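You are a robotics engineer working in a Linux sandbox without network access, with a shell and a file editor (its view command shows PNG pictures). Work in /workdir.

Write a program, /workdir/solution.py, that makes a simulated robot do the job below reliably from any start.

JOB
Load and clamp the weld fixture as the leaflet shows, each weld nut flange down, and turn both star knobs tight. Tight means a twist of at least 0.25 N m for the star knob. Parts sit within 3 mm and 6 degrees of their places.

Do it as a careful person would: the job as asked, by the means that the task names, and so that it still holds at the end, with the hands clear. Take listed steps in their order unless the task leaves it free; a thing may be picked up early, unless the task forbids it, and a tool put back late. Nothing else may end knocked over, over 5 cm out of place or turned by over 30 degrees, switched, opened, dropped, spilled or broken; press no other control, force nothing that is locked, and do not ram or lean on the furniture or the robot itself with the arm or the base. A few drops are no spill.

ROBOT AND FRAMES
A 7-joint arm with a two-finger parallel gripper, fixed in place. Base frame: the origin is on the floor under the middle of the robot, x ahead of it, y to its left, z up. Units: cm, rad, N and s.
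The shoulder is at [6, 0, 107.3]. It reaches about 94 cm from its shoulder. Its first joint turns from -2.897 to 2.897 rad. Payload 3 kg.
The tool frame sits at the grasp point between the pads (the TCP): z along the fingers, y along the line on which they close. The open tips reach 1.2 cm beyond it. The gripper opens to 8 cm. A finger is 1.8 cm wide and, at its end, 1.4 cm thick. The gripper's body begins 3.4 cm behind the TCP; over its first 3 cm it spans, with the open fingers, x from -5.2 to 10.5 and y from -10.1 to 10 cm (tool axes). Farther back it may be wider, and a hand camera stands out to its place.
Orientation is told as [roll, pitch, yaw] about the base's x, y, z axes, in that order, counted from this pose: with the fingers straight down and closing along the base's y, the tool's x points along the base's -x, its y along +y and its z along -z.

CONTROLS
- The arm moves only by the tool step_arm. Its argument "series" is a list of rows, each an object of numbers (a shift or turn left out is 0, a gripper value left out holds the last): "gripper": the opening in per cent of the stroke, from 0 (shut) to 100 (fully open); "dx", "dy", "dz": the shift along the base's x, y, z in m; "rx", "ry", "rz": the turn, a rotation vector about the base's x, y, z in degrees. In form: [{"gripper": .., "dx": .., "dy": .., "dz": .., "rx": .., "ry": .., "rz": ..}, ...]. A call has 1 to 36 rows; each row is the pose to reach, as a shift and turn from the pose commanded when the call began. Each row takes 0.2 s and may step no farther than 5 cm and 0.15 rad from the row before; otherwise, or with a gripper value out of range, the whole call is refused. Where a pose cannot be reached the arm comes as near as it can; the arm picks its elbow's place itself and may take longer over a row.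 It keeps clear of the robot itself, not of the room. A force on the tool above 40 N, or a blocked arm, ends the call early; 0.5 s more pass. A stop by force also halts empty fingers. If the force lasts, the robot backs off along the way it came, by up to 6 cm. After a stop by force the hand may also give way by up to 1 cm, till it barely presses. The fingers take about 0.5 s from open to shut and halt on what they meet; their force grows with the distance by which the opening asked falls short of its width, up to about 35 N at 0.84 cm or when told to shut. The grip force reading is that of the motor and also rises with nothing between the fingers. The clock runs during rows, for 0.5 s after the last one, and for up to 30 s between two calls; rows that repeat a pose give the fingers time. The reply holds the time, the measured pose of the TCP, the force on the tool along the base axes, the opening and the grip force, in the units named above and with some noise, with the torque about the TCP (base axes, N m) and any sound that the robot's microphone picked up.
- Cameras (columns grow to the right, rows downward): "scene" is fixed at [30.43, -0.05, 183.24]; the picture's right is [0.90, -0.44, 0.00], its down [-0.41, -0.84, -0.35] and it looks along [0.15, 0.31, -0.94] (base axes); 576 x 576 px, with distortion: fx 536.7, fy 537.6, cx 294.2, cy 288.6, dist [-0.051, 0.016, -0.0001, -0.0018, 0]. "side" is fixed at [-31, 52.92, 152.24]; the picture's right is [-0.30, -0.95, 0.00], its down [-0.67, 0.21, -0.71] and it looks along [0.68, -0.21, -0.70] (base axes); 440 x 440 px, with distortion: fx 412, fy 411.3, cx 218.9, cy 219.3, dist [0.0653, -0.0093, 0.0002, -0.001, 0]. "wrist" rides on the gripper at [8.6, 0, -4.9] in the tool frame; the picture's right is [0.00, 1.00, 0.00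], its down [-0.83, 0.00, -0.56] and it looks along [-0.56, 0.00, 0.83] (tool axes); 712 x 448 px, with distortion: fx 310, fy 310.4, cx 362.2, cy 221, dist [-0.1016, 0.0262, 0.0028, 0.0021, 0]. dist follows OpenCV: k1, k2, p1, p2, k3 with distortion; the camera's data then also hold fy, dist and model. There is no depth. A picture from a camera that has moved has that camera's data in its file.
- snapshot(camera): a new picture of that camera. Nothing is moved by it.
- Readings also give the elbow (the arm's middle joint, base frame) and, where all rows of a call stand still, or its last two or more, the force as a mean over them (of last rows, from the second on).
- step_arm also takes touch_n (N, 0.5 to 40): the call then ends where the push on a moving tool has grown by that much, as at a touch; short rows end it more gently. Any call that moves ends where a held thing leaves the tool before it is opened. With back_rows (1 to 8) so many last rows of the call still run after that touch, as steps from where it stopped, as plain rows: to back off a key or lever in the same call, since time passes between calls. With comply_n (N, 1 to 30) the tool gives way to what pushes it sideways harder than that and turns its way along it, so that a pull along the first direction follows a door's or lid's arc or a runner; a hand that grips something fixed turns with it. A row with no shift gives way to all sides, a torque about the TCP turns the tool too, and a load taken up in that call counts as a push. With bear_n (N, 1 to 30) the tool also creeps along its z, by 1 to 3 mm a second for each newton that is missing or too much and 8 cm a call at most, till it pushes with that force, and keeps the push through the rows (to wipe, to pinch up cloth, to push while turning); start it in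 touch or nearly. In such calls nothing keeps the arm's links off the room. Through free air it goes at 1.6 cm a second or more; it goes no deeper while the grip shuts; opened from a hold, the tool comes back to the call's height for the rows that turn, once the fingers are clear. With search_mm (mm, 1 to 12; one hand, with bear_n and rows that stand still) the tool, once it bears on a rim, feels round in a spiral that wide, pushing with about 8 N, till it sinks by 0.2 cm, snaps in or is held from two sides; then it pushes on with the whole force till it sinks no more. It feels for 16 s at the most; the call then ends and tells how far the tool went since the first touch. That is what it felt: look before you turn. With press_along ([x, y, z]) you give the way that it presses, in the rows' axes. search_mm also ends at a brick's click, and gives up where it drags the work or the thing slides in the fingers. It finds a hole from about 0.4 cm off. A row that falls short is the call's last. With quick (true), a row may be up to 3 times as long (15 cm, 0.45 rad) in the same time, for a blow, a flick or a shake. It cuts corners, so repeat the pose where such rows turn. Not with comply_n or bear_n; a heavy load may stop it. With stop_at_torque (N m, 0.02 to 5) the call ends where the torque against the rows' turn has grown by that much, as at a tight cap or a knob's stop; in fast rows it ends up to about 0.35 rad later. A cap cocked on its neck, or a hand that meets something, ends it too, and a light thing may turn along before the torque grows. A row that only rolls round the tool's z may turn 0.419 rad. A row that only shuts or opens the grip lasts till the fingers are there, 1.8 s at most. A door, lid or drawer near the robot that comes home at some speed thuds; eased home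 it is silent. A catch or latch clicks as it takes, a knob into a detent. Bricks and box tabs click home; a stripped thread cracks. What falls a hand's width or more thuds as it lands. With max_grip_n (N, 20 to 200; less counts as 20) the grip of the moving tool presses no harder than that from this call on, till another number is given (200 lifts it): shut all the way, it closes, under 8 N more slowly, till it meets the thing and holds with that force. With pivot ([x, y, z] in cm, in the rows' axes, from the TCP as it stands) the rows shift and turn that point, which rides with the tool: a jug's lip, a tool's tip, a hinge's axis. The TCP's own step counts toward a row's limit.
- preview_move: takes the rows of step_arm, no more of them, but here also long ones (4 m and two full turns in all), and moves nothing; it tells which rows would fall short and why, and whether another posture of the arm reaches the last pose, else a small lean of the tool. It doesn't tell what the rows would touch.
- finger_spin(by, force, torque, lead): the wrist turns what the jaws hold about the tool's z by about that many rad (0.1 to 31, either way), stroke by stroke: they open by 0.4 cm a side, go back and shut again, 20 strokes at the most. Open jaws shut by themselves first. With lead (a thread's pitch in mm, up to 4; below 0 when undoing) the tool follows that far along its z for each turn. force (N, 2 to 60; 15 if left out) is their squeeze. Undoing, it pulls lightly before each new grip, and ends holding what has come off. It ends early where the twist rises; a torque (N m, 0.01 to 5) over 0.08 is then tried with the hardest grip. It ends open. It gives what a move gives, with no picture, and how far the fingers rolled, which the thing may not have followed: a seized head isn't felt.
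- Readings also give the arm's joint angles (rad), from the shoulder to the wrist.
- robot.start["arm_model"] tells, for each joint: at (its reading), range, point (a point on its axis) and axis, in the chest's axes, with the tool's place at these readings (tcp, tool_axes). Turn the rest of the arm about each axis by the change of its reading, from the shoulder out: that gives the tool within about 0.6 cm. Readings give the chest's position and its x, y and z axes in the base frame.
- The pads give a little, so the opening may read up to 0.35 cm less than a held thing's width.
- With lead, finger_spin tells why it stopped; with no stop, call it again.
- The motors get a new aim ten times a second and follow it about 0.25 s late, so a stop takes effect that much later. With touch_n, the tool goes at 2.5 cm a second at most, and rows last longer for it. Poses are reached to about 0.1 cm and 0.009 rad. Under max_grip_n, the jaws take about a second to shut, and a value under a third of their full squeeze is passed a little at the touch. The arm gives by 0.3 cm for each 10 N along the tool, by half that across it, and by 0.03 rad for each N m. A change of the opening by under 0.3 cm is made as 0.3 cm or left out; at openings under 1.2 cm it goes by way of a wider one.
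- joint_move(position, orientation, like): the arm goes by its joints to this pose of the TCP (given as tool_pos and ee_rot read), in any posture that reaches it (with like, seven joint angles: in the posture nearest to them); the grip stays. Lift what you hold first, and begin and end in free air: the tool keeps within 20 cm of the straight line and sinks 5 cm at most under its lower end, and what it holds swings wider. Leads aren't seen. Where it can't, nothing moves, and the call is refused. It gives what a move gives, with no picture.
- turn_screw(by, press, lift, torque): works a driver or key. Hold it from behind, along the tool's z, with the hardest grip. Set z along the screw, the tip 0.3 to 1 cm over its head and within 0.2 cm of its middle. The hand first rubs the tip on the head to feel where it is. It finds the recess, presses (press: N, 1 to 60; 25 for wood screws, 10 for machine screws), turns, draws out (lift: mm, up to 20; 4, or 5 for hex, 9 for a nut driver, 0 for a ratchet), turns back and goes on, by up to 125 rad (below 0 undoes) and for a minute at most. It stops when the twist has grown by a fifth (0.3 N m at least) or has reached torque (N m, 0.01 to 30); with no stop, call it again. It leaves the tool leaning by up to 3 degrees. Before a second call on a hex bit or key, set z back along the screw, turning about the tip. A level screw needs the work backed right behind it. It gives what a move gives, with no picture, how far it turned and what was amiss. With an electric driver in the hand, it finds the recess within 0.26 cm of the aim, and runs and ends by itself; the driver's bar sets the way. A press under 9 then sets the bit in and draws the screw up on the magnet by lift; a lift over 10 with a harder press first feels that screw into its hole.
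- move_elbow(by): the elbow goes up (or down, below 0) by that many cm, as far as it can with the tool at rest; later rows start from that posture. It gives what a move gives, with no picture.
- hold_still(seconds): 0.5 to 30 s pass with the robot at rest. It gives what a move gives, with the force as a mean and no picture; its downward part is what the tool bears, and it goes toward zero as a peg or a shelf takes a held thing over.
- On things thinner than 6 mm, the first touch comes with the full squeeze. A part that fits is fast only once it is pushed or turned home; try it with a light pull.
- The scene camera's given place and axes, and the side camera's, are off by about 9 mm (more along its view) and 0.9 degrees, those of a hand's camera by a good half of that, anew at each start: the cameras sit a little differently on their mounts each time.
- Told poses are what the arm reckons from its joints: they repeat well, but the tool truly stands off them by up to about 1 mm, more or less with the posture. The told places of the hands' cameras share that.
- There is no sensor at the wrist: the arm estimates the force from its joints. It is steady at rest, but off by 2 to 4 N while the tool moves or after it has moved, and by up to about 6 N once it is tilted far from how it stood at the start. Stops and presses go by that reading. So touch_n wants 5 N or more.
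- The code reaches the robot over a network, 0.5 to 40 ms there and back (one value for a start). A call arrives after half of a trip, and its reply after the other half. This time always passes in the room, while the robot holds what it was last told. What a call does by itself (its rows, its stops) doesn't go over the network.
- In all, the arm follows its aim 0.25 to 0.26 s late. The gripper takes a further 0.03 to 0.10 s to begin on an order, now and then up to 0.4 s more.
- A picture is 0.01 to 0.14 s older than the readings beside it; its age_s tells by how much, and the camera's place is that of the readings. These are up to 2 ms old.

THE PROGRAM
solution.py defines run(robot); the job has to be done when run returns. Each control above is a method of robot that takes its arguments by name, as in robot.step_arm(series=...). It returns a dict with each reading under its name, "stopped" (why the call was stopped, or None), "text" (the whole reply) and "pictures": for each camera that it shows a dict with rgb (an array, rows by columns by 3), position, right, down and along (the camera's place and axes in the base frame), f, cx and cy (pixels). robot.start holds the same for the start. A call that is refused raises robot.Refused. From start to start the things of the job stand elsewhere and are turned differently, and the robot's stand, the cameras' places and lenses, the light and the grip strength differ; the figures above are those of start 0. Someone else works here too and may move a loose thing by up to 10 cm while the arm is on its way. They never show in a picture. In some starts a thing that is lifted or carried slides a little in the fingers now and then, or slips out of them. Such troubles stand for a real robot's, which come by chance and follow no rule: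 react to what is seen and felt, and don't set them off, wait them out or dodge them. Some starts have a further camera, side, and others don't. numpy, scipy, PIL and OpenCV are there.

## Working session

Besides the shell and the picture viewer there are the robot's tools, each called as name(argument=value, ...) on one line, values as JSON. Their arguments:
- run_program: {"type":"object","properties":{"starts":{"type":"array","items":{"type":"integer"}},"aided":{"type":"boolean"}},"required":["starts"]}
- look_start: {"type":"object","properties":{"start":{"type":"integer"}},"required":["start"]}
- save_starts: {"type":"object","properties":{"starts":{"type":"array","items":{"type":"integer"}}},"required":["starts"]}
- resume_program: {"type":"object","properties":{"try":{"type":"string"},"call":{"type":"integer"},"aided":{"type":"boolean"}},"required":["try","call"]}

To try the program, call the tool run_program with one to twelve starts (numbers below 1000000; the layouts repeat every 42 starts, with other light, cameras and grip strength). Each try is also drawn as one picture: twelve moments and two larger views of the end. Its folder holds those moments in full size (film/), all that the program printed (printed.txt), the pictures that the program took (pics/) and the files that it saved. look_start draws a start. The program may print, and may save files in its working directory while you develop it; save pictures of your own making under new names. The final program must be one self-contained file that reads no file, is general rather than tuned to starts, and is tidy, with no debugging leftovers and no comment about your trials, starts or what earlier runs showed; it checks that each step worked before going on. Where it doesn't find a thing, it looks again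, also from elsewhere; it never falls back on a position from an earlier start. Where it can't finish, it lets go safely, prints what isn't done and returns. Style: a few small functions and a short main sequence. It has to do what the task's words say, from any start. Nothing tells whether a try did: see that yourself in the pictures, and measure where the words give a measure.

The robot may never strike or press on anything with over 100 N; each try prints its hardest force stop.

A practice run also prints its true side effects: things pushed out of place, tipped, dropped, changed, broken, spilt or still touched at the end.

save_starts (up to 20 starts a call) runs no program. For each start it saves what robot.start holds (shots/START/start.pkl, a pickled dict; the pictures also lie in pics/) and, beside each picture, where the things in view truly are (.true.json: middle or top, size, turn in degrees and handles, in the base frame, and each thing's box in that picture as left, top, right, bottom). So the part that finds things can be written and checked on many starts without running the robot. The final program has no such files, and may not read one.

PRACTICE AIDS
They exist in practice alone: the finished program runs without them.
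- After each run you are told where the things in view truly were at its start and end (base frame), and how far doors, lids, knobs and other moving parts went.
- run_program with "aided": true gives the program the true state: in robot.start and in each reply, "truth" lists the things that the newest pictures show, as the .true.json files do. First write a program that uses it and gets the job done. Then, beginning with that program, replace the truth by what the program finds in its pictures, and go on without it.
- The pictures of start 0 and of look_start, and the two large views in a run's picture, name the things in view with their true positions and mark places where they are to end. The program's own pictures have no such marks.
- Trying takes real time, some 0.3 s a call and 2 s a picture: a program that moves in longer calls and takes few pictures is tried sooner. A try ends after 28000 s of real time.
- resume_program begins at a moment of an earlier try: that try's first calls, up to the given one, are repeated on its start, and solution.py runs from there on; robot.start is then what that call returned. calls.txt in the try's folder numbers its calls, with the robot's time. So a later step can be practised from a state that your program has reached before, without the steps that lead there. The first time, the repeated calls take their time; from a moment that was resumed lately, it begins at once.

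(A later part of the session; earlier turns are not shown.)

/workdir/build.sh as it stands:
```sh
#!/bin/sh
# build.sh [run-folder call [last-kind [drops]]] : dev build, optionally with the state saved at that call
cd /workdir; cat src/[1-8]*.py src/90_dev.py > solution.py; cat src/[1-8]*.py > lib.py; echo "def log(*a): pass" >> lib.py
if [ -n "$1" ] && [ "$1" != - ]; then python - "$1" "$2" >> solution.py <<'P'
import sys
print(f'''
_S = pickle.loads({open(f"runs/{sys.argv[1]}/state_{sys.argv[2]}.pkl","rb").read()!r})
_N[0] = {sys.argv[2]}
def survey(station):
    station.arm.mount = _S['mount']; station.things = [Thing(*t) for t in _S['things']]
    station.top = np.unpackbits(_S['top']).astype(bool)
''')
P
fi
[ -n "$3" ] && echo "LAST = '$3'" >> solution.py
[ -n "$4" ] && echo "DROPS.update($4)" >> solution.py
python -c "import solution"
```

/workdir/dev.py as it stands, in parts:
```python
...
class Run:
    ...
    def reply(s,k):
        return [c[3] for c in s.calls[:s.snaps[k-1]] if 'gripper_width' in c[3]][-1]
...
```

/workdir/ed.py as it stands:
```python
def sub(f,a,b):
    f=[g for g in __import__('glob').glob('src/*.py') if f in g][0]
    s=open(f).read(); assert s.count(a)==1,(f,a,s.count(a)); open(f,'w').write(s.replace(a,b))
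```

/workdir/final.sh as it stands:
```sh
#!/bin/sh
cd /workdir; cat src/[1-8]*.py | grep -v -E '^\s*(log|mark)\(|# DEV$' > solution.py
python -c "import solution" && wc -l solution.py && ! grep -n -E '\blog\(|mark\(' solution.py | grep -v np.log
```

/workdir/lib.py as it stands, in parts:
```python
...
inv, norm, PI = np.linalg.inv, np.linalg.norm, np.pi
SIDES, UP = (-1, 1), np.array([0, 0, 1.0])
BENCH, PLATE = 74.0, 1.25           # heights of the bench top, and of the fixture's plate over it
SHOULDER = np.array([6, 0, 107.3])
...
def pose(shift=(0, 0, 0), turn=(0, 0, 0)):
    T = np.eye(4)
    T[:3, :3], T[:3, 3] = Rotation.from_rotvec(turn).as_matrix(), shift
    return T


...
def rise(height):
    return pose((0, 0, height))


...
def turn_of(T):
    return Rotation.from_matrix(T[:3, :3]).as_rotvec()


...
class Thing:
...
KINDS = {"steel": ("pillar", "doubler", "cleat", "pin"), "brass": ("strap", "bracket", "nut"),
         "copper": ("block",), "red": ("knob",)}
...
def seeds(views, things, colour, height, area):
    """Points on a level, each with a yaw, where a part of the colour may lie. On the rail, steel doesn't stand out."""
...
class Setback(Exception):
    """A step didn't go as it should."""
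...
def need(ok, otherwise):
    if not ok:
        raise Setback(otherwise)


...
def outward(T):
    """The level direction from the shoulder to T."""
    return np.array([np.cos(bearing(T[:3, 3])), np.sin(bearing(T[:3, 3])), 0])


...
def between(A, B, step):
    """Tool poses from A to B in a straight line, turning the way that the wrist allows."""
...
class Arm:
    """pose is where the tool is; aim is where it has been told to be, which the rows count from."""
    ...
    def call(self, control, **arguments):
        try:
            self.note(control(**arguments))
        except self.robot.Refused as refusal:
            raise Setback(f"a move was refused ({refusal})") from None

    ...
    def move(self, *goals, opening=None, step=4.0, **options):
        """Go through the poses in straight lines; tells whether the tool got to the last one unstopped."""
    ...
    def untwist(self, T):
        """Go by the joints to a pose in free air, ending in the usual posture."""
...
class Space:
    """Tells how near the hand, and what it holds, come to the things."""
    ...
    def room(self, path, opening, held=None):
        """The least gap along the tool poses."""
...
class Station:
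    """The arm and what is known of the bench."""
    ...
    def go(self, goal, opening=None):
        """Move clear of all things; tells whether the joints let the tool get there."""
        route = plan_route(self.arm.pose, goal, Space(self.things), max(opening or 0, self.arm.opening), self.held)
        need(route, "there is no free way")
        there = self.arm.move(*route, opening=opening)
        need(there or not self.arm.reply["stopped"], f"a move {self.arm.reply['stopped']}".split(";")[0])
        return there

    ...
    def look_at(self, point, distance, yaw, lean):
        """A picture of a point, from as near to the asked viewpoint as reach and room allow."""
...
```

resume_program(try="runs/048_start370", call=226)

```text
start 370: the program crashed; ended at 546 s after 6 calls; force stops 0; side effects: none; picture: runs/051_start370/film.png
truly, at the start (base frame, cm): backing block middle [13.5, 66.2, 76.0], turned 2.0 degrees; hinge pillar middle [27.0, 37.3, 74.9], turned 132.0 degrees; door stay bracket middle [58.8, 8.2, 75.9], turned -42.0 degrees; pilot pin middle [37.0, 70.9, 76.5], turned 150.0 degrees; hinge doubler middle [9.8, 41.3, 74.7], turned -119.0 degrees; angle cleat middle [61.8, 16.3, 75.2], turned -74.0 degrees; clamp strap middle [72.9, 20.3, 74.6], turned 171.0 degrees; pilot pin middle [36.4, 77.9, 76.5], turned 128.0 degrees; hinge doubler middle [9.5, 58.4, 74.7], turned -78.0 degrees; angle cleat middle [53.6, 18.4, 75.2], turned -30.0 degrees; clamp strap middle [31.2, 21.5, 74.6], turned -149.0 degrees; weld nut middle [4.8, 47.5, 74.5], turned 100.0 degrees; weld nut middle [20.6, 65.7, 74.5], turned -154.0 degrees; weld nut middle [23.6, 70.5, 74.5], turned 42.0 degrees; weld nut middle [20.2, 31.6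, 74.5], turned -169.0 degrees; star knob middle [48.5, 14.6, 75.0], turned 68.0 degrees
truly, at the end (base frame, cm): backing block middle [40.0, 39.9, 77.4], turned -45.0 degrees; hinge pillar middle [40.0, 40.0, 77.2], turned 135.0 degrees; door stay bracket middle [40.0, 40.0, 79.0], turned -45.0 degrees; pilot pin middle [32.7, 47.2, 78.3], turned 105.0 degrees; hinge doubler middle [35.9, 44.1, 77.8], turned 135.0 degrees; angle cleat middle [61.8, 16.3, 75.2], turned -74.0 degrees; clamp strap middle [72.9, 20.3, 74.6], turned 171.0 degrees; pilot pin middle [47.2, 32.7, 78.3], turned 66.0 degrees; hinge doubler middle [44.1, 35.8, 77.8], turned -45.0 degrees; angle cleat middle [27.4, 34.1, 75.2], turned -119.0 degrees; clamp strap middle [31.2, 21.5, 74.6], turned -149.0 degrees; weld nut middle [43.0, 36.9, 79.0], turned 75.0 degrees; weld nut middle [45.1, 34.7, 79.0], turned 135.0 degrees; weld nut middle [37.0, 43.0, 79.0], turned 76.0 degrees; weld nut middle [34.9, 45.1, 79.0], turned -166.0 degrees; star knob middle [48.5, 14.6, 75.0], turned 68.0 degrees
note elbow -6 [2.861, 0.438, -1.566, 2.684, 0.084, 0.543, 1.703] [24.98 35.77 88.48]
note elbow -6 [2.861, 0.438, -1.566, 2.684, 0.084, 0.543, 1.703] [24.98 35.78 88.48]
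note elbow 20 [2.859, 0.384, -1.587, 2.684, -0.028, 0.539, 1.78] [25.06 35.78 88.5 ]
Traceback (most recent call last):
  File "solution.py", line 1564, in run
    st.unwind()
    ~~~~~~~~~^^
  File "solution.py", line 1159, in unwind
    raise Setback("the arm can't get up")
<run_path>.Setback: the arm can't get up
```

```bash
cd /workdir && cp final_c.py solution.py; sleep 45; cat cal_new.txt
```

```text
048_start331 True 0.77 0.07 0.02 0.06 0.04 0.04 0.09 0.08 0.09 0.05 0.12 0.12 0.14 [-0.19 -0.14 -0.54] [ 0.12  0.14 -0.35] [47.02 40.07 74.01] 9s
048_start332 True 0.83 0.11 0.04 0.03 0.07 0.03 0.09 0.17 0.12 0.04 0.16 0.13 0.18 [ 0.15  0.07 -0.16] [-0.01  0.3  -0.16] [43.44 36.41 74.  ] 9s
048_start333 True 0.75 0.08 0.06 0.05 0.07 0.04 0.07 0.11 0.09 0.04 0.18 0.22 0.11 [-0.25  0.18  0.11] [-0.61  0.33  0.34] [40.07 39.91 74.  ] 9s
048_start334 True 0.67 0.09 0.01 0.06 0.09 0.02 0.08 0.26 0.11 0.05 0.09 0.30 0.08 [ 0.39 -0.04  1.87] [ 0.74  0.39 -0.33] [51.52  5.01 74.01] 9s
048_start340 True 0.83 0.09 0.02 0.06 0.06 0.02 0.06 0.11 0.09 0.04 0.16 0.07 0.12 [-0.12 -0.04 -0.2 ] [-0.24 -0.39 -0.12] [ 6.154e+01 -2.000e-02  7.401e+01] 9s
048_start345 True 0.79 0.10 0.05 0.02 0.04 0.05 0.09 0.14 0.06 0.03 0.10 0.17 0.14 [ 0.45  0.06 -0.17] [ 0.11  0.38 -0.49] [50.6  43.43 74.  ] 10s
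048_start350 True 0.67 0.14 0.03 0.07 0.05 0.04 0.10 0.20 0.07 0.04 0.14 0.27 0.11 [ 0.61 -0.2   0.29] [ 0.1  -0.13  0.44] [51.61 -9.97 74.  ] 9s
```

```bash
cd /workdir && cp lib.py solution.py && cat >> solution.py <<'E'
def log(*a): print(*a)
def run(robot):
    arm = Arm(robot); P = arm.pose
    def rows(path):
        steps = [np.r_[(T - P)[:3, 3] / 100, np.degrees(turn_of(T @ inv(P)))] for T in path]
        return [dict(zip(("dx", "dy", "dz", "rx", "ry", "rz"), step.tolist())) for step in steps]
    def prev(tag, *goals):
        path = [T for A, B in zip((P, *goals), goals) for T in between(A, B, 4)][:36]
        print(tag, len(path), robot.preview_move(series=rows(path))['text'][-130:].replace('\n', ' '))
    o = outward(P); s = np.cross(UP, o)
    for tag, d in dict(out5=5 * o, out10=10 * o, right3=-3 * s, right6=-6 * s, right12=-12 * s, left6=6 * s, back=-4*o).items():
        A = pose(d) @ P
        prev(tag, A); prev(tag + '+rise', A, rise(12) @ A)
    prev('slope', pose(8 * o) @ rise(8) @ P)
    prev('slope right', pose(-8 * s) @ rise(8) @ P)
    for h in (10,):
        try:
            arm.untwist(rise(h) @ P); print(arm.reply['text'])
        except Setback as e: print(e)
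E
```

```text
(no output)
```

resume_program(try="runs/048_start370", call=226)

```text
start 370: the program ran to its end; ended at 545 s after 17 calls; force stops 0; side effects: none; picture: runs/052_start370/film.png
truly, at the start (base frame, cm): backing block middle [13.5, 66.2, 76.0], turned 2.0 degrees; hinge pillar middle [27.0, 37.3, 74.9], turned 132.0 degrees; door stay bracket middle [58.8, 8.2, 75.9], turned -42.0 degrees; pilot pin middle [37.0, 70.9, 76.5], turned 150.0 degrees; hinge doubler middle [9.8, 41.3, 74.7], turned -119.0 degrees; angle cleat middle [61.8, 16.3, 75.2], turned -74.0 degrees; clamp strap middle [72.9, 20.3, 74.6], turned 171.0 degrees; pilot pin middle [36.4, 77.9, 76.5], turned 128.0 degrees; hinge doubler middle [9.5, 58.4, 74.7], turned -78.0 degrees; angle cleat middle [53.6, 18.4, 75.2], turned -30.0 degrees; clamp strap middle [31.2, 21.5, 74.6], turned -149.0 degrees; weld nut middle [4.8, 47.5, 74.5], turned 100.0 degrees; weld nut middle [20.6, 65.7, 74.5], turned -154.0 degrees; weld nut middle [23.6, 70.5, 74.5], turned 42.0 degrees; weld nut middle [20.2, 31.6, 74.5], turned -169.0 degrees; star knob middle [48.5, 14.6, 75.0], turned 68.0 degrees
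truly, at the end (base frame, cm): backing block middle [40.0, 39.9, 77.4], turned -45.0 degrees; hinge pillar middle [40.0, 40.0, 77.2], turned 135.0 degrees; door stay bracket middle [40.0, 40.0, 79.0], turned -45.0 degrees; pilot pin middle [32.7, 47.2, 78.3], turned 105.0 degrees; hinge doubler middle [35.9, 44.1, 77.8], turned 135.0 degrees; angle cleat middle [61.8, 16.3, 75.2], turned -74.0 degrees; clamp strap middle [72.9, 20.3, 74.6], turned 171.0 degrees; pilot pin middle [47.2, 32.7, 78.3], turned 66.0 degrees; hinge doubler middle [44.1, 35.8, 77.8], turned -45.0 degrees; angle cleat middle [27.4, 34.1, 75.2], turned -119.0 degrees; clamp strap middle [31.2, 21.5, 74.6], turned -149.0 degrees; weld nut middle [43.0, 36.9, 79.0], turned 75.0 degrees; weld nut middle [45.1, 34.7, 79.0], turned 135.0 degrees; weld nut middle [37.0, 43.0, 79.0], turned 76.0 degrees; weld nut middle [34.9, 45.1, 79.0], turned -166.0 degrees; star knob middle [48.5, 14.6, 75.0], turned 68.0 degrees
out5 2 every row is in reach
out5+rise 6 w 5, 6 (row 5: the arm would meet the robot's body; short by 3.2 cm and 0.0 rad; another posture of the arm reaches the last pose)
out10 3 every row is in reach
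out10+rise 7 every row is in reach
right3 1 every row is in reach
right3+rise 5  (row 2: joint 1 at its end (1 is at the shoulder); short by 2.0 cm and 0.0 rad; another posture of the arm reaches the last pose)
right6 2 every row is in reach
right6+rise 6 , 5, 6 (row 3: the arm would meet the robot's body; short by 0.8 cm and 0.0 rad; another posture of the arm reaches the last pose)
right12 3 every row is in reach
right12+rise 7 w 6, 7 (row 6: the arm would meet the robot's body; short by 2.8 cm and 0.0 rad; another posture of the arm reaches the last pose)
left6 2  (row 1: joint 1 at its end (1 is at the shoulder); short by 1.9 cm and 0.0 rad; another posture of the arm reaches the last pose)
left6+rise 6  (row 1: joint 1 at its end (1 is at the shoulder); short by 1.9 cm and 0.0 rad; another posture of the arm reaches the last pose)
back 2  (row 1: joint 1 at its end (1 is at the shoulder); short by 1.9 cm and 0.0 rad; another posture of the arm reaches the last pose)
back+rise 6  (row 1: joint 1 at its end (1 is at the shoulder); short by 1.9 cm and 0.0 rad; another posture of the arm reaches the last pose)
slope 3 every row is in reach
slope right 3  (row 1: joint 1 at its end (1 is at the shoulder); short by 3.7 cm and 0.0 rad; another posture of the arm reaches the last pose)
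note untwist [2.861, 0.426, -1.569, 2.688, 0.058, 0.538, 1.723] [24.95 35.67 88.39]
note untwisted [0.763, -0.3, 0.457, 2.623, -0.36, 0.871, 1.941] [24.91 35.68 98.42]
t: 545.5
tool_pos: [24.91, 35.68, 98.42]
ee_rot: [0.003, -0.406, -0.499]
wrist_force: [0.9, 0.8, 0.2]
ft_torque: [-0.03, 0.11, -0.12]
gripper_width: 7.99
gripper_force: 0.0
joint angles: [0.763, -0.3, 0.457, 2.623, -0.36, 0.871, 1.941]
elbow: [1.89, 1.09, 139.7]
chest position: [0.01, -0.02, 107.31]
chest axes: [[1.0, 0.0, 0.0], [0.0, 1.0, 0.0001], [0.0, -0.0001, 1.0]]
```

```bash
cd /workdir && cp final_c.py solution.py; cat runs/052*/printed.txt | cut -c1-220 | head -20; ls runs/052*/film
```

```text
out5 2 every row is in reach
out5+rise 6 w 5, 6 (row 5: the arm would meet the robot's body; short by 3.2 cm and 0.0 rad; another posture of the arm reaches the last pose)
out10 3 every row is in reach
out10+rise 7 every row is in reach
right3 1 every row is in reach
right3+rise 5  (row 2: joint 1 at its end (1 is at the shoulder); short by 2.0 cm and 0.0 rad; another posture of the arm reaches the last pose)
right6 2 every row is in reach
right6+rise 6 , 5, 6 (row 3: the arm would meet the robot's body; short by 0.8 cm and 0.0 rad; another posture of the arm reaches the last pose)
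right12 3 every row is in reach
right12+rise 7 w 6, 7 (row 6: the arm would meet the robot's body; short by 2.8 cm and 0.0 rad; another posture of the arm reaches the last pose)
left6 2  (row 1: joint 1 at its end (1 is at the shoulder); short by 1.9 cm and 0.0 rad; another posture of the arm reaches the last pose)
left6+rise 6  (row 1: joint 1 at its end (1 is at the shoulder); short by 1.9 cm and 0.0 rad; another posture of the arm reaches the last pose)
back 2  (row 1: joint 1 at its end (1 is at the shoulder); short by 1.9 cm and 0.0 rad; another posture of the arm reaches the last pose)
back+rise 6  (row 1: joint 1 at its end (1 is at the shoulder); short by 1.9 cm and 0.0 rad; another posture of the arm reaches the last pose)
slope 3 every row is in reach
slope right 3  (row 1: joint 1 at its end (1 is at the shoulder); short by 3.7 cm and 0.0 rad; another posture of the arm reaches the last pose)
note untwist [2.861, 0.426, -1.569, 2.688, 0.058, 0.538, 1.723] [24.95 35.67 88.39]
note untwisted [0.763, -0.3, 0.457, 2.623, -0.36, 0.871, 1.941] [24.91 35.68 98.42]
t: 545.5
tool_pos: [24.91, 35.68, 98.42]
00_541s.png
01_541s.png
02_541s.png
03_541s.png
04_541s.png
05_541s.png
06_545s.png
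07_545s.png
08_545s.png
09_545s.png
10_545s.png
11_545s.png
```

```bash
cd /workdir && head -22 src/10_geometry.py && cat > e2.py <<'E'
from ed import sub
sub('40','''        """Go up into free air and take a fresh posture. Moving the elbow frees a joint that is at its end."""
        arm = self.arm
        high = pose(SHOULDER + 48 * outward(arm.pose), turn_of(arm.pose))
        for by in (-6, -6, 20):
            self.go(high)
            if arm.pose[2, 3] > BENCH + 20:
                return arm.untwist(high)
            arm.call(arm.robot.move_elbow, by=by)
            log('note elbow', by, arm.reply["joint angles"], arm.pose[:3, 3])
        raise Setback("the arm can't get up")
''','''        """Go up into free air, slanting outward if the arm is too folded to rise, and take a fresh posture."""
        arm, space = self.arm, Space(self.things)
        high = pose(SHOULDER + 48 * outward(arm.pose), turn_of(arm.pose))
        self.go(high)
        for lift in (4, 8, 0):
            T = pose(10 * outward(arm.pose)) @ rise(lift) @ arm.pose
            if arm.pose[2, 3] < BENCH + 20 and space.room(between(arm.pose, T, 1), arm.opening, self.held) > 0.2:
                arm.move(T)
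                log('note slant', lift, arm.reply["joint angles"], arm.pose[:3, 3])
                self.go(high)
        need(arm.pose[2, 3] > BENCH + 13, "the arm can't get up")
        arm.untwist(high)
''')
sub('25','''ASKEW = (1, 1, 0.4, 0.2, 0.2, 0.3)                              # and of one that may lie any way
''','''ASKEW = (1, 1, 0.4, 0.2, 0.2, 0.3)                              # and of one that may lie any way
PATIENCE = 600                                                  # the longest that one search may take (s)
''')
sub('25','''    for height, colour in itertools.product((0.6, 1.8, 3.2, 4.8) if tumbled else (0.6, 1.8, 3.2), KINDS):
        spots = seeds(views, things, colour, height, area)
''','''    end = time.process_time() + PATIENCE
    for height, colour in itertools.product((0.6, 1.8, 3.2, 4.8) if tumbled else (0.6, 1.8, 3.2), KINDS):
        spots = itertools.takewhile(lambda _: time.process_time() < end, seeds(views, things, colour, height, area))
''')
sub('10','import itertools\n','import itertools\nimport time\n')
E
python e2.py && ./build.sh && cp lib.py solution.py && cat >> solution.py <<'E'
def log(*a): print(*a)
def run(robot):
    st = Station(robot); arm = st.arm
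    F = pose((39.98, 40.07, 74), (0, 0, -PI / 4))
    st.things = [Thing('fixture', F, False), Thing('holder', F, False), Thing('leaflet', F @ pose((0, 18, 0)), False)]
    st.look_at(np.array([27.4, 34.1, 74]), 25, 0.2, -0.05)
    print(arm.reply['text'])
E
cat cal_new.txt | cut -c1-150
```

```text
"""Load and clamp the weld fixture as its leaflet shows.

Every thing has a small solid model (cm). Colours tell roughly where it is, and the model's
edges are then fitted to the hand camera's picture. Poses are 4x4 matrices in the base frame.
"""
import contextlib
import copy
import itertools
from dataclasses import dataclass
from functools import cache, cached_property

import cv2
import numpy as np
from scipy.ndimage import gaussian_filter
from scipy.optimize import least_squares
from scipy.spatial import ConvexHull, KDTree
from scipy.spatial.transform import Rotation

inv, norm, PI = np.linalg.inv, np.linalg.norm, np.pi
SIDES, UP = (-1, 1), np.array([0, 0, 1.0])
BENCH, PLATE = 74.0, 1.25           # heights of the bench top, and of the fixture's plate over it
SHOULDER = np.array([6, 0, 107.3])
048_start331 True 0.77 0.07 0.02 0.06 0.04 0.04 0.09 0.08 0.09 0.05 0.12 0.12 0.14 [-0.19 -0.14 -0.54] [ 0.12  0.14 -0.35] [47.02 40.07 74.01] 9s
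048_start332 True 0.83 0.11 0.04 0.03 0.07 0.03 0.09 0.17 0.12 0.04 0.16 0.13 0.18 [ 0.15  0.07 -0.16] [-0.01  0.3  -0.16] [43.44 36.41 74.  ] 9s
048_start333 True 0.75 0.08 0.06 0.05 0.07 0.04 0.07 0.11 0.09 0.04 0.18 0.22 0.11 [-0.25  0.18  0.11] [-0.61  0.33  0.34] [40.07 39.91 74.  ] 9s
048_start334 True 0.67 0.09 0.01 0.06 0.09 0.02 0.08 0.26 0.11 0.05 0.09 0.30 0.08 [ 0.39 -0.04  1.87] [ 0.74  0.39 -0.33] [51.52  5.01 74.01] 9s
048_start340 True 0.83 0.09 0.02 0.06 0.06 0.02 0.06 0.11 0.09 0.04 0.16 0.07 0.12 [-0.12 -0.04 -0.2 ] [-0.24 -0.39 -0.12] [ 6.154e+01 -2.000e-02  7.4
048_start345 True 0.79 0.10 0.05 0.02 0.04 0.05 0.09 0.14 0.06 0.03 0.10 0.17 0.14 [ 0.45  0.06 -0.17] [ 0.11  0.38 -0.49] [50.6  43.43 74.  ] 10s
048_start350 True 0.67 0.14 0.03 0.07 0.05 0.04 0.10 0.20 0.07 0.04 0.14 0.27 0.11 [ 0.61 -0.2   0.29] [ 0.1  -0.13  0.44] [51.61 -9.97 74.  ] 9s
048_start356 True 0.82 0.08 0.01 0.07 0.06 0.02 0.06 0.07 0.05 0.03 0.12 0.06 0.06 [-0.45 -0.48 -0.06] [-0.05 -0.15 -0.12] [47.13 47.1  74.02] 9s
048_start365 True 0.68 0.07 0.04 0.03 0.06 0.03 0.03 0.07 0.05 0.03 0.10 0.17 0.07 [-0.24  0.34  0.48] [ 0.06 -0.25 -0.21] [56.55 -5.03 74.01] 9s
048_start370 True 0.75 0.10 0.08 0.05 0.09 0.05 0.04 0.11 0.08 0.01 0.19 0.25 0.05 [-0.    0.3   0.55] [-0.08 -0.5  -0.3 ] [39.98 40.07 74.01] 9s
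046_start318 True 0.85 0.05 0.03 0.01 0.04 0.01 0.05 0.11 0.09 0.03 0.06 0.05 0.13 [-0.38 -0.81 -0.5 ] [-0.06  0.39 -0.37] [61.17 25.87 74.  ] 10s
046_start320 True 0.88 0.06 0.05 0.03 0.04 0.02 0.06 0.06 0.08 0.09 0.13 0.03 0.05 [ 0.05 -0.76 -0.16] [-0.1   0.11  0.62] [ 56.58 -10.01  74.02] 10s
046_start322 True 0.75 0.10 0.04 0.03 0.03 0.02 0.08 0.10 0.07 0.01 0.06 0.14 0.08 [0.04 0.09 0.71] [-0.34  0.15 -0.75] [47.09 46.99 74.01] 10s
046_start324 True 0.75 0.09 0.03 0.05 0.09 0.03 0.07 0.11 0.05 0.04 0.03 0.13 0.11 [-0.5  -0.2   0.23] [-0.54 -0.13  0.11] [57.69 36.35 74.02] 10s
046_start325 True 0.80 0.10 0.07 0.03 0.03 0.04 0.09 0.14 0.10 0.03 0.12 0.13 0.11 [-0.41 -0.27 -0.95] [ 0.25 -0.13  0.62] [51.53  5.03 74.  ] 10s
046_start327 True 0.76 0.09 0.02 0.03 0.04 0.02 0.09 0.15 0.04 0.05 0.11 0.16 0.11 [-0.12 -0.47  0.24] [ 0.06  0.48 -0.08] [56.57 19.94 74.  ] 10s
046_start328 True 0.67 0.17 0.15 0.02 0.05 0.07 0.14 0.16 0.11 0.05 0.22 0.24 0.30 [ 0.5   0.04 -0.1 ] [ 0.39 -0.37  0.48] [39.93 39.93 74.  ] 10s
046_start329 True 0.73 0.09 0.06 0.03 0.04 0.02 0.08 0.15 0.06 0.06 0.10 0.08 0.16 [-0.07 -0.36  0.22] [ 0.05  0.17 -0.41] [54.17 47.05 74.02] 10s
```

resume_program(try="runs/048_start370", call=226)

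```text
start 370: the program ran to its end; ended at 552 s after 8 calls; force stops 0; side effects: none; picture: runs/053_start370/film.png
truly, at the start (base frame, cm): backing block middle [13.5, 66.2, 76.0], turned 2.0 degrees; hinge pillar middle [27.0, 37.3, 74.9], turned 132.0 degrees; door stay bracket middle [58.8, 8.2, 75.9], turned -42.0 degrees; pilot pin middle [37.0, 70.9, 76.5], turned 150.0 degrees; hinge doubler middle [9.8, 41.3, 74.7], turned -119.0 degrees; angle cleat middle [61.8, 16.3, 75.2], turned -74.0 degrees; clamp strap middle [72.9, 20.3, 74.6], turned 171.0 degrees; pilot pin middle [36.4, 77.9, 76.5], turned 128.0 degrees; hinge doubler middle [9.5, 58.4, 74.7], turned -78.0 degrees; angle cleat middle [53.6, 18.4, 75.2], turned -30.0 degrees; clamp strap middle [31.2, 21.5, 74.6], turned -149.0 degrees; weld nut middle [4.8, 47.5, 74.5], turned 100.0 degrees; weld nut middle [20.6, 65.7, 74.5], turned -154.0 degrees; weld nut middle [23.6, 70.5, 74.5], turned 42.0 degrees; weld nut middle [20.2, 31.6, 74.5], turned -169.0 degrees; star knob middle [48.5, 14.6, 75.0], turned 68.0 degrees
truly, at the end (base frame, cm): backing block middle [40.0, 39.9, 77.4], turned -45.0 degrees; hinge pillar middle [40.0, 40.0, 77.2], turned 135.0 degrees; door stay bracket middle [40.0, 40.0, 79.0], turned -45.0 degrees; pilot pin middle [32.7, 47.2, 78.3], turned 105.0 degrees; hinge doubler middle [35.9, 44.1, 77.8], turned 135.0 degrees; angle cleat middle [61.8, 16.3, 75.2], turned -74.0 degrees; clamp strap middle [72.9, 20.3, 74.6], turned 171.0 degrees; pilot pin middle [47.2, 32.7, 78.3], turned 66.0 degrees; hinge doubler middle [44.1, 35.8, 77.8], turned -45.0 degrees; angle cleat middle [27.4, 34.1, 75.2], turned -119.0 degrees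; clamp strap middle [31.2, 21.5, 74.6], turned -149.0 degrees; weld nut middle [43.0, 36.9, 79.0], turned 75.0 degrees; weld nut middle [45.1, 34.7, 79.0], turned 135.0 degrees; weld nut middle [37.0, 43.0, 79.0], turned 76.0 degrees; weld nut middle [34.9, 45.1, 79.0], turned -166.0 degrees; star knob middle [48.5, 14.6, 75.0], turned 68.0 degrees
note slant 4 [2.168, 0.23, -0.995, 2.337, -0.311, 0.749, 1.918] [29.73 44.62 92.52]
note untwist [1.834, -0.201, -0.586, 2.258, -0.548, 1.194, 2.005] [ 28.5   42.37 107.27]
note untwisted [0.817, -0.183, 0.384, 2.276, -0.377, 1.114, 1.874] [ 28.54  42.38 107.24]
t: 552.3
tool_pos: [22.78, 33.13, 90.13]
ee_rot: [0.003, 0.054, 0.201]
wrist_force: [-0.2, 1.0, 2.7]
ft_torque: [-0.05, -0.09, -0.13]
gripper_width: 7.99
gripper_force: 0.0
joint angles: [0.983, -0.185, 0.119, 2.789, 0.124, 0.572, 0.792]
elbow: [6.39, 2.42, 139.91]
joints allow a turn about the tool's z of: [1.396, -5.236]
chest position: [0.01, -0.02, 107.31]
chest axes: [[1.0, 0.0, 0.0001], [0.0, 1.0, 0.0], [-0.0001, 0.0, 1.0]]
```

```bash
cd /workdir && sed -i 's/^def survey(station):\n    station.arm.mount/&/' build.sh && ./final.sh && cp solution.py final_d.py && diff final_c.py final_d.py; awk 'length>120' solution.py | head; python -m pyflakes solution.py 2>/dev/null; tail -n +19 cal_new.txt | cut -c1-150
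```

```text
1537 solution.py
8a9
> import time
453a455
> PATIENCE = 600                                                  # the longest that one search may take (s)
637a640
>     end = time.process_time() + PATIENCE
639c642
<         spots = seeds(views, things, colour, height, area)
---
>         spots = itertools.takewhile(lambda _: time.process_time() < end, seeds(views, things, colour, height, area))
1145a1149,1161
>     def unwind(self):
>         """Go up into free air, slanting outward if the arm is too folded to rise, and take a fresh posture."""
>         arm, space = self.arm, Space(self.things)
>         high = pose(SHOULDER + 48 * outward(arm.pose), turn_of(arm.pose))
>         self.go(high)
>         for lift in (4, 8, 0):
>             T = pose(10 * outward(arm.pose)) @ rise(lift) @ arm.pose
>             if arm.pose[2, 3] < BENCH + 20 and space.room(between(arm.pose, T, 1), arm.opening, self.held) > 0.2:
>                 arm.move(T)
>                 self.go(high)
>         need(arm.pose[2, 3] > BENCH + 13, "the arm can't get up")
>         arm.untwist(high)
> 
1149,1152c1165
<             high = pose(SHOULDER + 48 * outward(self.arm.pose), turn_of(self.arm.pose))
<             self.go(high)
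<             need(self.arm.pose[2, 3] > BENCH + 20, "the arm can't get up")
<             self.arm.untwist(high)
---
>             self.unwind()
1168c1181,1182
<     return max((fit([view], shape, slide([view], shape, T, 2.5)[1], (1, 1, 1, 0.04, 0.04, 0.04)) for T in starts),
---
>     starts = [slide([view], shape, rise(z) @ T, 2.5)[1] for T in starts for z in (0, -0.8, 0.8, -1.6, 1.6)]
>     return max((fit([view], shape, T, (1, 1, 1, 0.04, 0.04, 0.04), blurs=(4, 4, 3, 3, 2, 1.5, 1, 1)) for T in starts),
1172,1173c1186,1187
< def first_sight(arm):
<     """A picture from high over the fixture, and the fixture's pose in it."""
---
> def first_sights(arm):
>     """Pictures from high over the fixture, each with the fixture's pose in it."""
1176d1189
<     arm.move(rise(max(0, 108 - arm.pose[2, 3])) @ arm.pose, opening=8)
1177a1191
>         arm.move(rise(max(0, 108 - arm.pose[2, 3])) @ arm.pose, opening=8)
1181,1183c1195,1196
<         if score > 0.5:
<             return view, inv(view.camera) @ T
<     raise Setback("the fixture is not to be seen")
---
>         if score > 0.45:
>             yield view, inv(view.camera) @ T
1186,1189c1199,1201
< def survey(station):
<     """Look over the bench, work out how the camera sits, and find the fixture, the leaflet and the parts."""
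<     arm, sightings = station.arm, [first_sight(station.arm)]
<     views = [sightings[0][0]]
---
> def look_round(station, first):
>     """Look over the bench and work out how the camera sits. Gives the views, or None if they don't agree."""
>     arm, sightings, views = station.arm, [first], [first[0]]
1205c1217
<         if score > 0.5:
---
>         if score > 0.45:
1208a1221,1228
>     agreeing = [view for view, seen in sightings if norm((view.camera @ seen - station.fixture.pose)[:3, 3]) < 0.3]
>     return views if sum(view in agreeing for view in views[1:4]) >= 2 else None
> 
> 
> def survey(station):
>     """Find the fixture, the leaflet and the parts."""
>     views = next(filter(None, (look_round(station, first) for first in first_sights(station.arm))), None)
>     need(views, "the fixture is not to be seen")
1290,1291c1310,1313
<     slid = max((fitted(pose((x, 0, z), (0, tip, 0)) @ held.pose, (0.1, 0.05, 0.1, 0.003, 0.05, 0.003))
<                 for x in (0, -0.4, 0.4) for z in (0, 0.4, 0.8) for tip in (0, -0.2, 0.2)), key=lambda f: f[1])
---
>     sway = 0.01 if held.kind == "cleat" else 0.2      # a held cleat's edges don't tell a tip from a shift
>     slid = max((fitted(pose((x, 0, z), (0, tip, 0)) @ held.pose, (0.1, 0.05, 0.1, 0.003, sway / 4, 0.003))
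>                 for x in (0, -0.4, 0.4) for z in (0, 0.4, 0.8) for tip in (0, -sway, sway)),
>                key=lambda f: f[1])
041_start297 True 0.75 0.12 0.06 0.04 0.04 0.05 0.08 0.16 0.05 0.02 0.03 0.30 0.10 [ 0.31 -0.66 -1.17] [ 0.32 -0.08 -0.19] [43.53 43.45 74.  ] 10s
041_start300 True 0.79 0.08 0.05 0.03 0.06 0.01 0.09 0.20 0.08 0.04 0.06 0.09 0.07 [ 0.22 -0.02 -0.73] [-0.83  0.47 -0.13] [50.55 29.35 74.  ] 10s
041_start302 True 0.82 0.09 0.04 0.08 0.07 0.00 0.10 0.10 0.12 0.04 0.12 0.13 0.10 [ 0.04 -0.29  0.3 ] [-0.31  0.02  0.35] [39.78 47.12 74.02] 10s
041_start305 True 0.74 0.15 0.01 0.06 0.07 0.04 0.14 0.09 0.06 0.05 0.17 0.15 0.14 [ 0.39  0.5  -0.23] [-0.    0.08 -0.2 ] [32.86 47.07 74.  ] 10s
041_start307 True 0.88 0.07 0.02 0.05 0.04 0.02 0.04 0.08 0.05 0.03 0.09 0.12 0.09 [0.22 0.16 0.37] [0.6  0.34 0.09] [66.49  0.   74.01] 10s
```

run_program(starts=[334,370])

```text
start 334: the program ran to its end; ended at 1025 s after 471 calls; force stops 0; side effects: none; picture: runs/054_start334/film.png
truly, at the start (base frame, cm): backing block middle [70.7, 38.8, 76.0], turned -159.0 degrees; hinge pillar middle [29.6, 17.0, 74.9], turned -84.0 degrees; door stay bracket middle [31.9, -4.3, 75.9], turned -151.0 degrees; pilot pin middle [49.7, 24.5, 76.5], turned -101.0 degrees; hinge doubler middle [41.4, 28.7, 74.7], turned -78.0 degrees; angle cleat middle [57.5, -14.4, 75.2], turned -17.0 degrees; clamp strap middle [44.8, -29.4, 74.6], turned 28.0 degrees; pilot pin middle [63.6, 32.9, 76.5], turned 127.0 degrees; hinge doubler middle [36.9, 56.7, 74.7], turned -133.0 degrees; angle cleat middle [62.7, -20.8, 75.2], turned 140.0 degrees; clamp strap middle [49.4, -16.1, 74.6], turned 175.0 degrees; weld nut middle [38.4, -1.7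, 74.5], turned 152.0 degrees; weld nut middle [62.1, 24.8, 74.5], turned 61.0 degrees; weld nut middle [37.1, 36.9, 74.5], turned -14.0 degrees; weld nut middle [35.4, 49.9, 74.5], turned 103.0 degrees; star knob middle [31.9, -22.9, 75.0], turned -113.0 degrees
truly, at the end (base frame, cm): backing block middle [51.5, 5.0, 77.4], turned 90.0 degrees; hinge pillar middle [51.5, 4.9, 77.2], turned -90.0 degrees; door stay bracket middle [51.5, 5.1, 79.0], turned -90.0 degrees; pilot pin middle [51.5, 15.3, 78.3], turned -99.0 degrees; hinge doubler middle [51.5, 10.9, 77.8], turned -90.0 degrees; angle cleat middle [47.6, 10.8, 77.7], turned -90.0 degrees; clamp strap middle [54.5, -7.8, 78.8], turned -90.0 degrees; pilot pin middle [51.5, -5.3, 78.3], turned 114.0 degrees; hinge doubler middle [51.5, -0.7, 77.8], turned 90.0 degrees; angle cleat middle [47.6, -0.8, 77.7], turned -90.0 degrees; clamp strap middle [54.6, 17.7, 78.8], turned -90.0 degrees; weld nut middle [51.5, 9.3, 78.9], turned 150.0 degrees; weld nut middle [51.6, 12.3, 78.9], turned -30.0 degrees; weld nut middle [51.5, 0.8, 78.9], turned -90.0 degrees; weld nut middle [51.5, -2.3, 78.9], turned 30.0 degrees; star knob middle [55.7, 17.8, 80.4], turned 7.0 degrees
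block: the block is not where it was
The fixture is loaded and both knobs are tight.

start 370: the program ran to its end; ended at 1060 s after 467 calls; force stops 0; side effects: none; picture: runs/054_start370/film.png
truly, at the start (base frame, cm): backing block middle [13.5, 66.2, 76.0], turned 2.0 degrees; hinge pillar middle [27.0, 37.3, 74.9], turned 132.0 degrees; door stay bracket middle [58.8, 8.2, 75.9], turned -42.0 degrees; pilot pin middle [37.0, 70.9, 76.5], turned 150.0 degrees; hinge doubler middle [9.8, 41.3, 74.7], turned -119.0 degrees; angle cleat middle [61.8, 16.3, 75.2], turned -74.0 degrees; clamp strap middle [72.9, 20.3, 74.6], turned 171.0 degrees; pilot pin middle [36.4, 77.9, 76.5], turned 128.0 degrees; hinge doubler middle [9.5, 58.4, 74.7], turned -78.0 degrees; angle cleat middle [53.6, 18.4, 75.2], turned -30.0 degrees; clamp strap middle [31.2, 21.5, 74.6], turned -149.0 degrees; weld nut middle [4.8, 47.5, 74.5], turned 100.0 degrees; weld nut middle [20.6, 65.7, 74.5], turned -154.0 degrees; weld nut middle [23.6, 70.5, 74.5], turned 42.0 degrees; weld nut middle [20.2, 31.6, 74.5], turned -169.0 degrees; star knob middle [48.5, 14.6, 75.0], turned 68.0 degrees
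truly, at the end (base frame, cm): backing block middle [39.9, 40.0, 77.4], turned -45.0 degrees; hinge pillar middle [39.9, 39.9, 77.2], turned 135.0 degrees; door stay bracket middle [39.9, 40.0, 79.0], turned -45.0 degrees; pilot pin middle [32.7, 47.2, 78.3], turned 147.0 degrees; hinge doubler middle [35.8, 44.1, 77.8], turned 135.0 degrees; angle cleat middle [41.3, 33.0, 77.7], turned -45.0 degrees; clamp strap middle [51.2, 33.0, 78.8], turned -45.0 degrees; pilot pin middle [47.2, 32.6, 78.3], turned 87.0 degrees; hinge doubler middle [44.0, 35.9, 77.8], turned -45.0 degrees; angle cleat middle [33.1, 41.3, 77.7], turned -45.0 degrees; clamp strap middle [33.1, 51.2, 78.8], turned -45.0 degrees; weld nut middle [43.0, 36.9, 78.9], turned 74.0 degrees; weld nut middle [45.1, 34.8, 78.9], turned -166.0 degrees; weld nut middle [36.9, 43.0, 78.9], turned 75.0 degrees; weld nut middle [34.8, 45.2, 78.9], turned -165.0 degrees; star knob middle [33.9, 52.0, 80.4], turned -128.0 degrees
pillar: the way down to the pillar is blocked
pillar: the pillar is not where it was
The fixture is loaded and both knobs are tight.
```

```bash
cd /workdir; wc -l cal_new.txt; grep -c True cal_new.txt; tail -n +25 cal_new.txt | cut -c1-100
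```

```text
48 cal_new.txt
48
041_start311 True 0.67 0.20 0.14 0.04 0.05 0.09 0.11 0.23 0.04 0.04 0.08 0.26 0.12 [ 0.39  0.02 -0.1
041_start313 True 0.68 0.17 0.03 0.08 0.06 0.04 0.11 0.25 0.09 0.04 0.15 0.25 0.15 [-0.06  0.03 -0.5
041_start315 True 0.83 0.11 0.02 0.04 0.06 0.02 0.07 0.11 0.09 0.03 0.11 0.17 0.09 [-0.24 -0.23  0.8
041_start316 True 0.69 0.08 0.03 0.04 0.07 0.05 0.10 0.18 0.06 0.02 0.12 0.12 0.11 [-0.07 -0.19 -1.2
039_start253 True 0.75 0.10 0.05 0.04 0.08 0.05 0.07 0.11 0.05 0.02 0.06 0.12 0.05 [-0.16 -0.02 -1.0
039_start254 True 0.78 0.09 0.04 0.04 0.06 0.03 0.07 0.18 0.06 0.04 0.16 0.08 0.10 [-0.07 -0.49  1.0
039_start256 True 0.64 0.09 0.08 0.05 0.08 0.06 0.11 0.17 0.07 0.05 0.20 0.46 0.14 [-0.22 -0.29  0.0
039_start259 True 0.78 0.11 0.06 0.05 0.08 0.09 0.13 0.16 0.02 0.03 0.13 0.15 0.09 [0.3  0.33 0.27] 
039_start262 True 0.86 0.10 0.02 0.05 0.01 0.05 0.09 0.09 0.10 0.05 0.14 0.15 0.13 [-0.02  0.16 -0.1
039_start264 True 0.71 0.09 0.14 0.02 0.02 0.03 0.10 0.13 0.12 0.08 0.15 0.29 0.09 [-0.27 -0.09  0.8
039_start268 True 0.84 0.07 0.02 0.06 0.04 0.02 0.06 0.13 0.11 0.04 0.17 0.11 0.10 [ 0.15 -0.11 -0.3
039_start272 True 0.82 0.13 0.03 0.04 0.06 0.03 0.10 0.09 0.07 0.03 0.13 0.11 0.07 [-0.33  0.27  0.5
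039_start277 True 0.86 0.07 0.03 0.03 0.04 0.02 0.05 0.10 0.07 0.02 0.08 0.14 0.09 [-0.02  0.4   0.4
039_start281 True 0.69 0.11 0.02 0.07 0.08 0.04 0.07 0.18 0.05 0.02 0.07 0.16 0.10 [ 0.18 -0.25 -0.1
037_start210 True 0.76 0.12 0.12 0.02 0.03 0.02 0.10 0.14 0.09 0.04 0.08 0.15 0.08 [-0.13  0.22  0.1
037_start215 True 0.70 0.11 0.08 0.05 0.04 0.02 0.11 0.17 0.05 0.02 0.07 0.16 0.11 [-0.47 -0.35  0.4
037_start219 True 0.67 0.11 0.19 0.10 0.06 0.06 0.11 0.28 0.06 0.07 0.05 0.25 0.10 [-0.6  -0.04 -0.1
037_start224 True 0.80 0.08 0.05 0.08 0.09 0.02 0.08 0.12 0.10 0.03 0.19 0.21 0.09 [-0.61 -0.14 -0.1
037_start228 True 0.69 0.09 0.06 0.04 0.08 0.04 0.06 0.15 0.05 0.02 0.18 0.20 0.11 [-0.68  0.21 -0.3
037_start233 True 0.66 0.15 0.10 0.05 0.03 0.05 0.08 0.25 0.04 0.04 0.06 0.22 0.08 [0.28 0.6  0.28] 
037_start237 True 0.77 0.07 0.05 0.03 0.04 0.02 0.08 0.17 0.12 0.02 0.10 0.25 0.06 [-0.54  0.32 -0.2
037_start242 True 0.80 0.11 0.06 0.03 0.05 0.06 0.11 0.15 0.06 0.04 0.12 0.26 0.08 [-0.05  0.74  0.9
037_start246 True 0.74 0.10 0.08 0.07 0.06 0.07 0.11 0.10 0.07 0.07 0.12 0.16 0.11 [0.47 0.06 0.07] 
037_start251 True 0.70 0.13 0.04 0.04 0.06 0.06 0.05 0.15 0.07 0.08 0.10 0.17 0.05 [ 0.18 -0.26  0.9
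```

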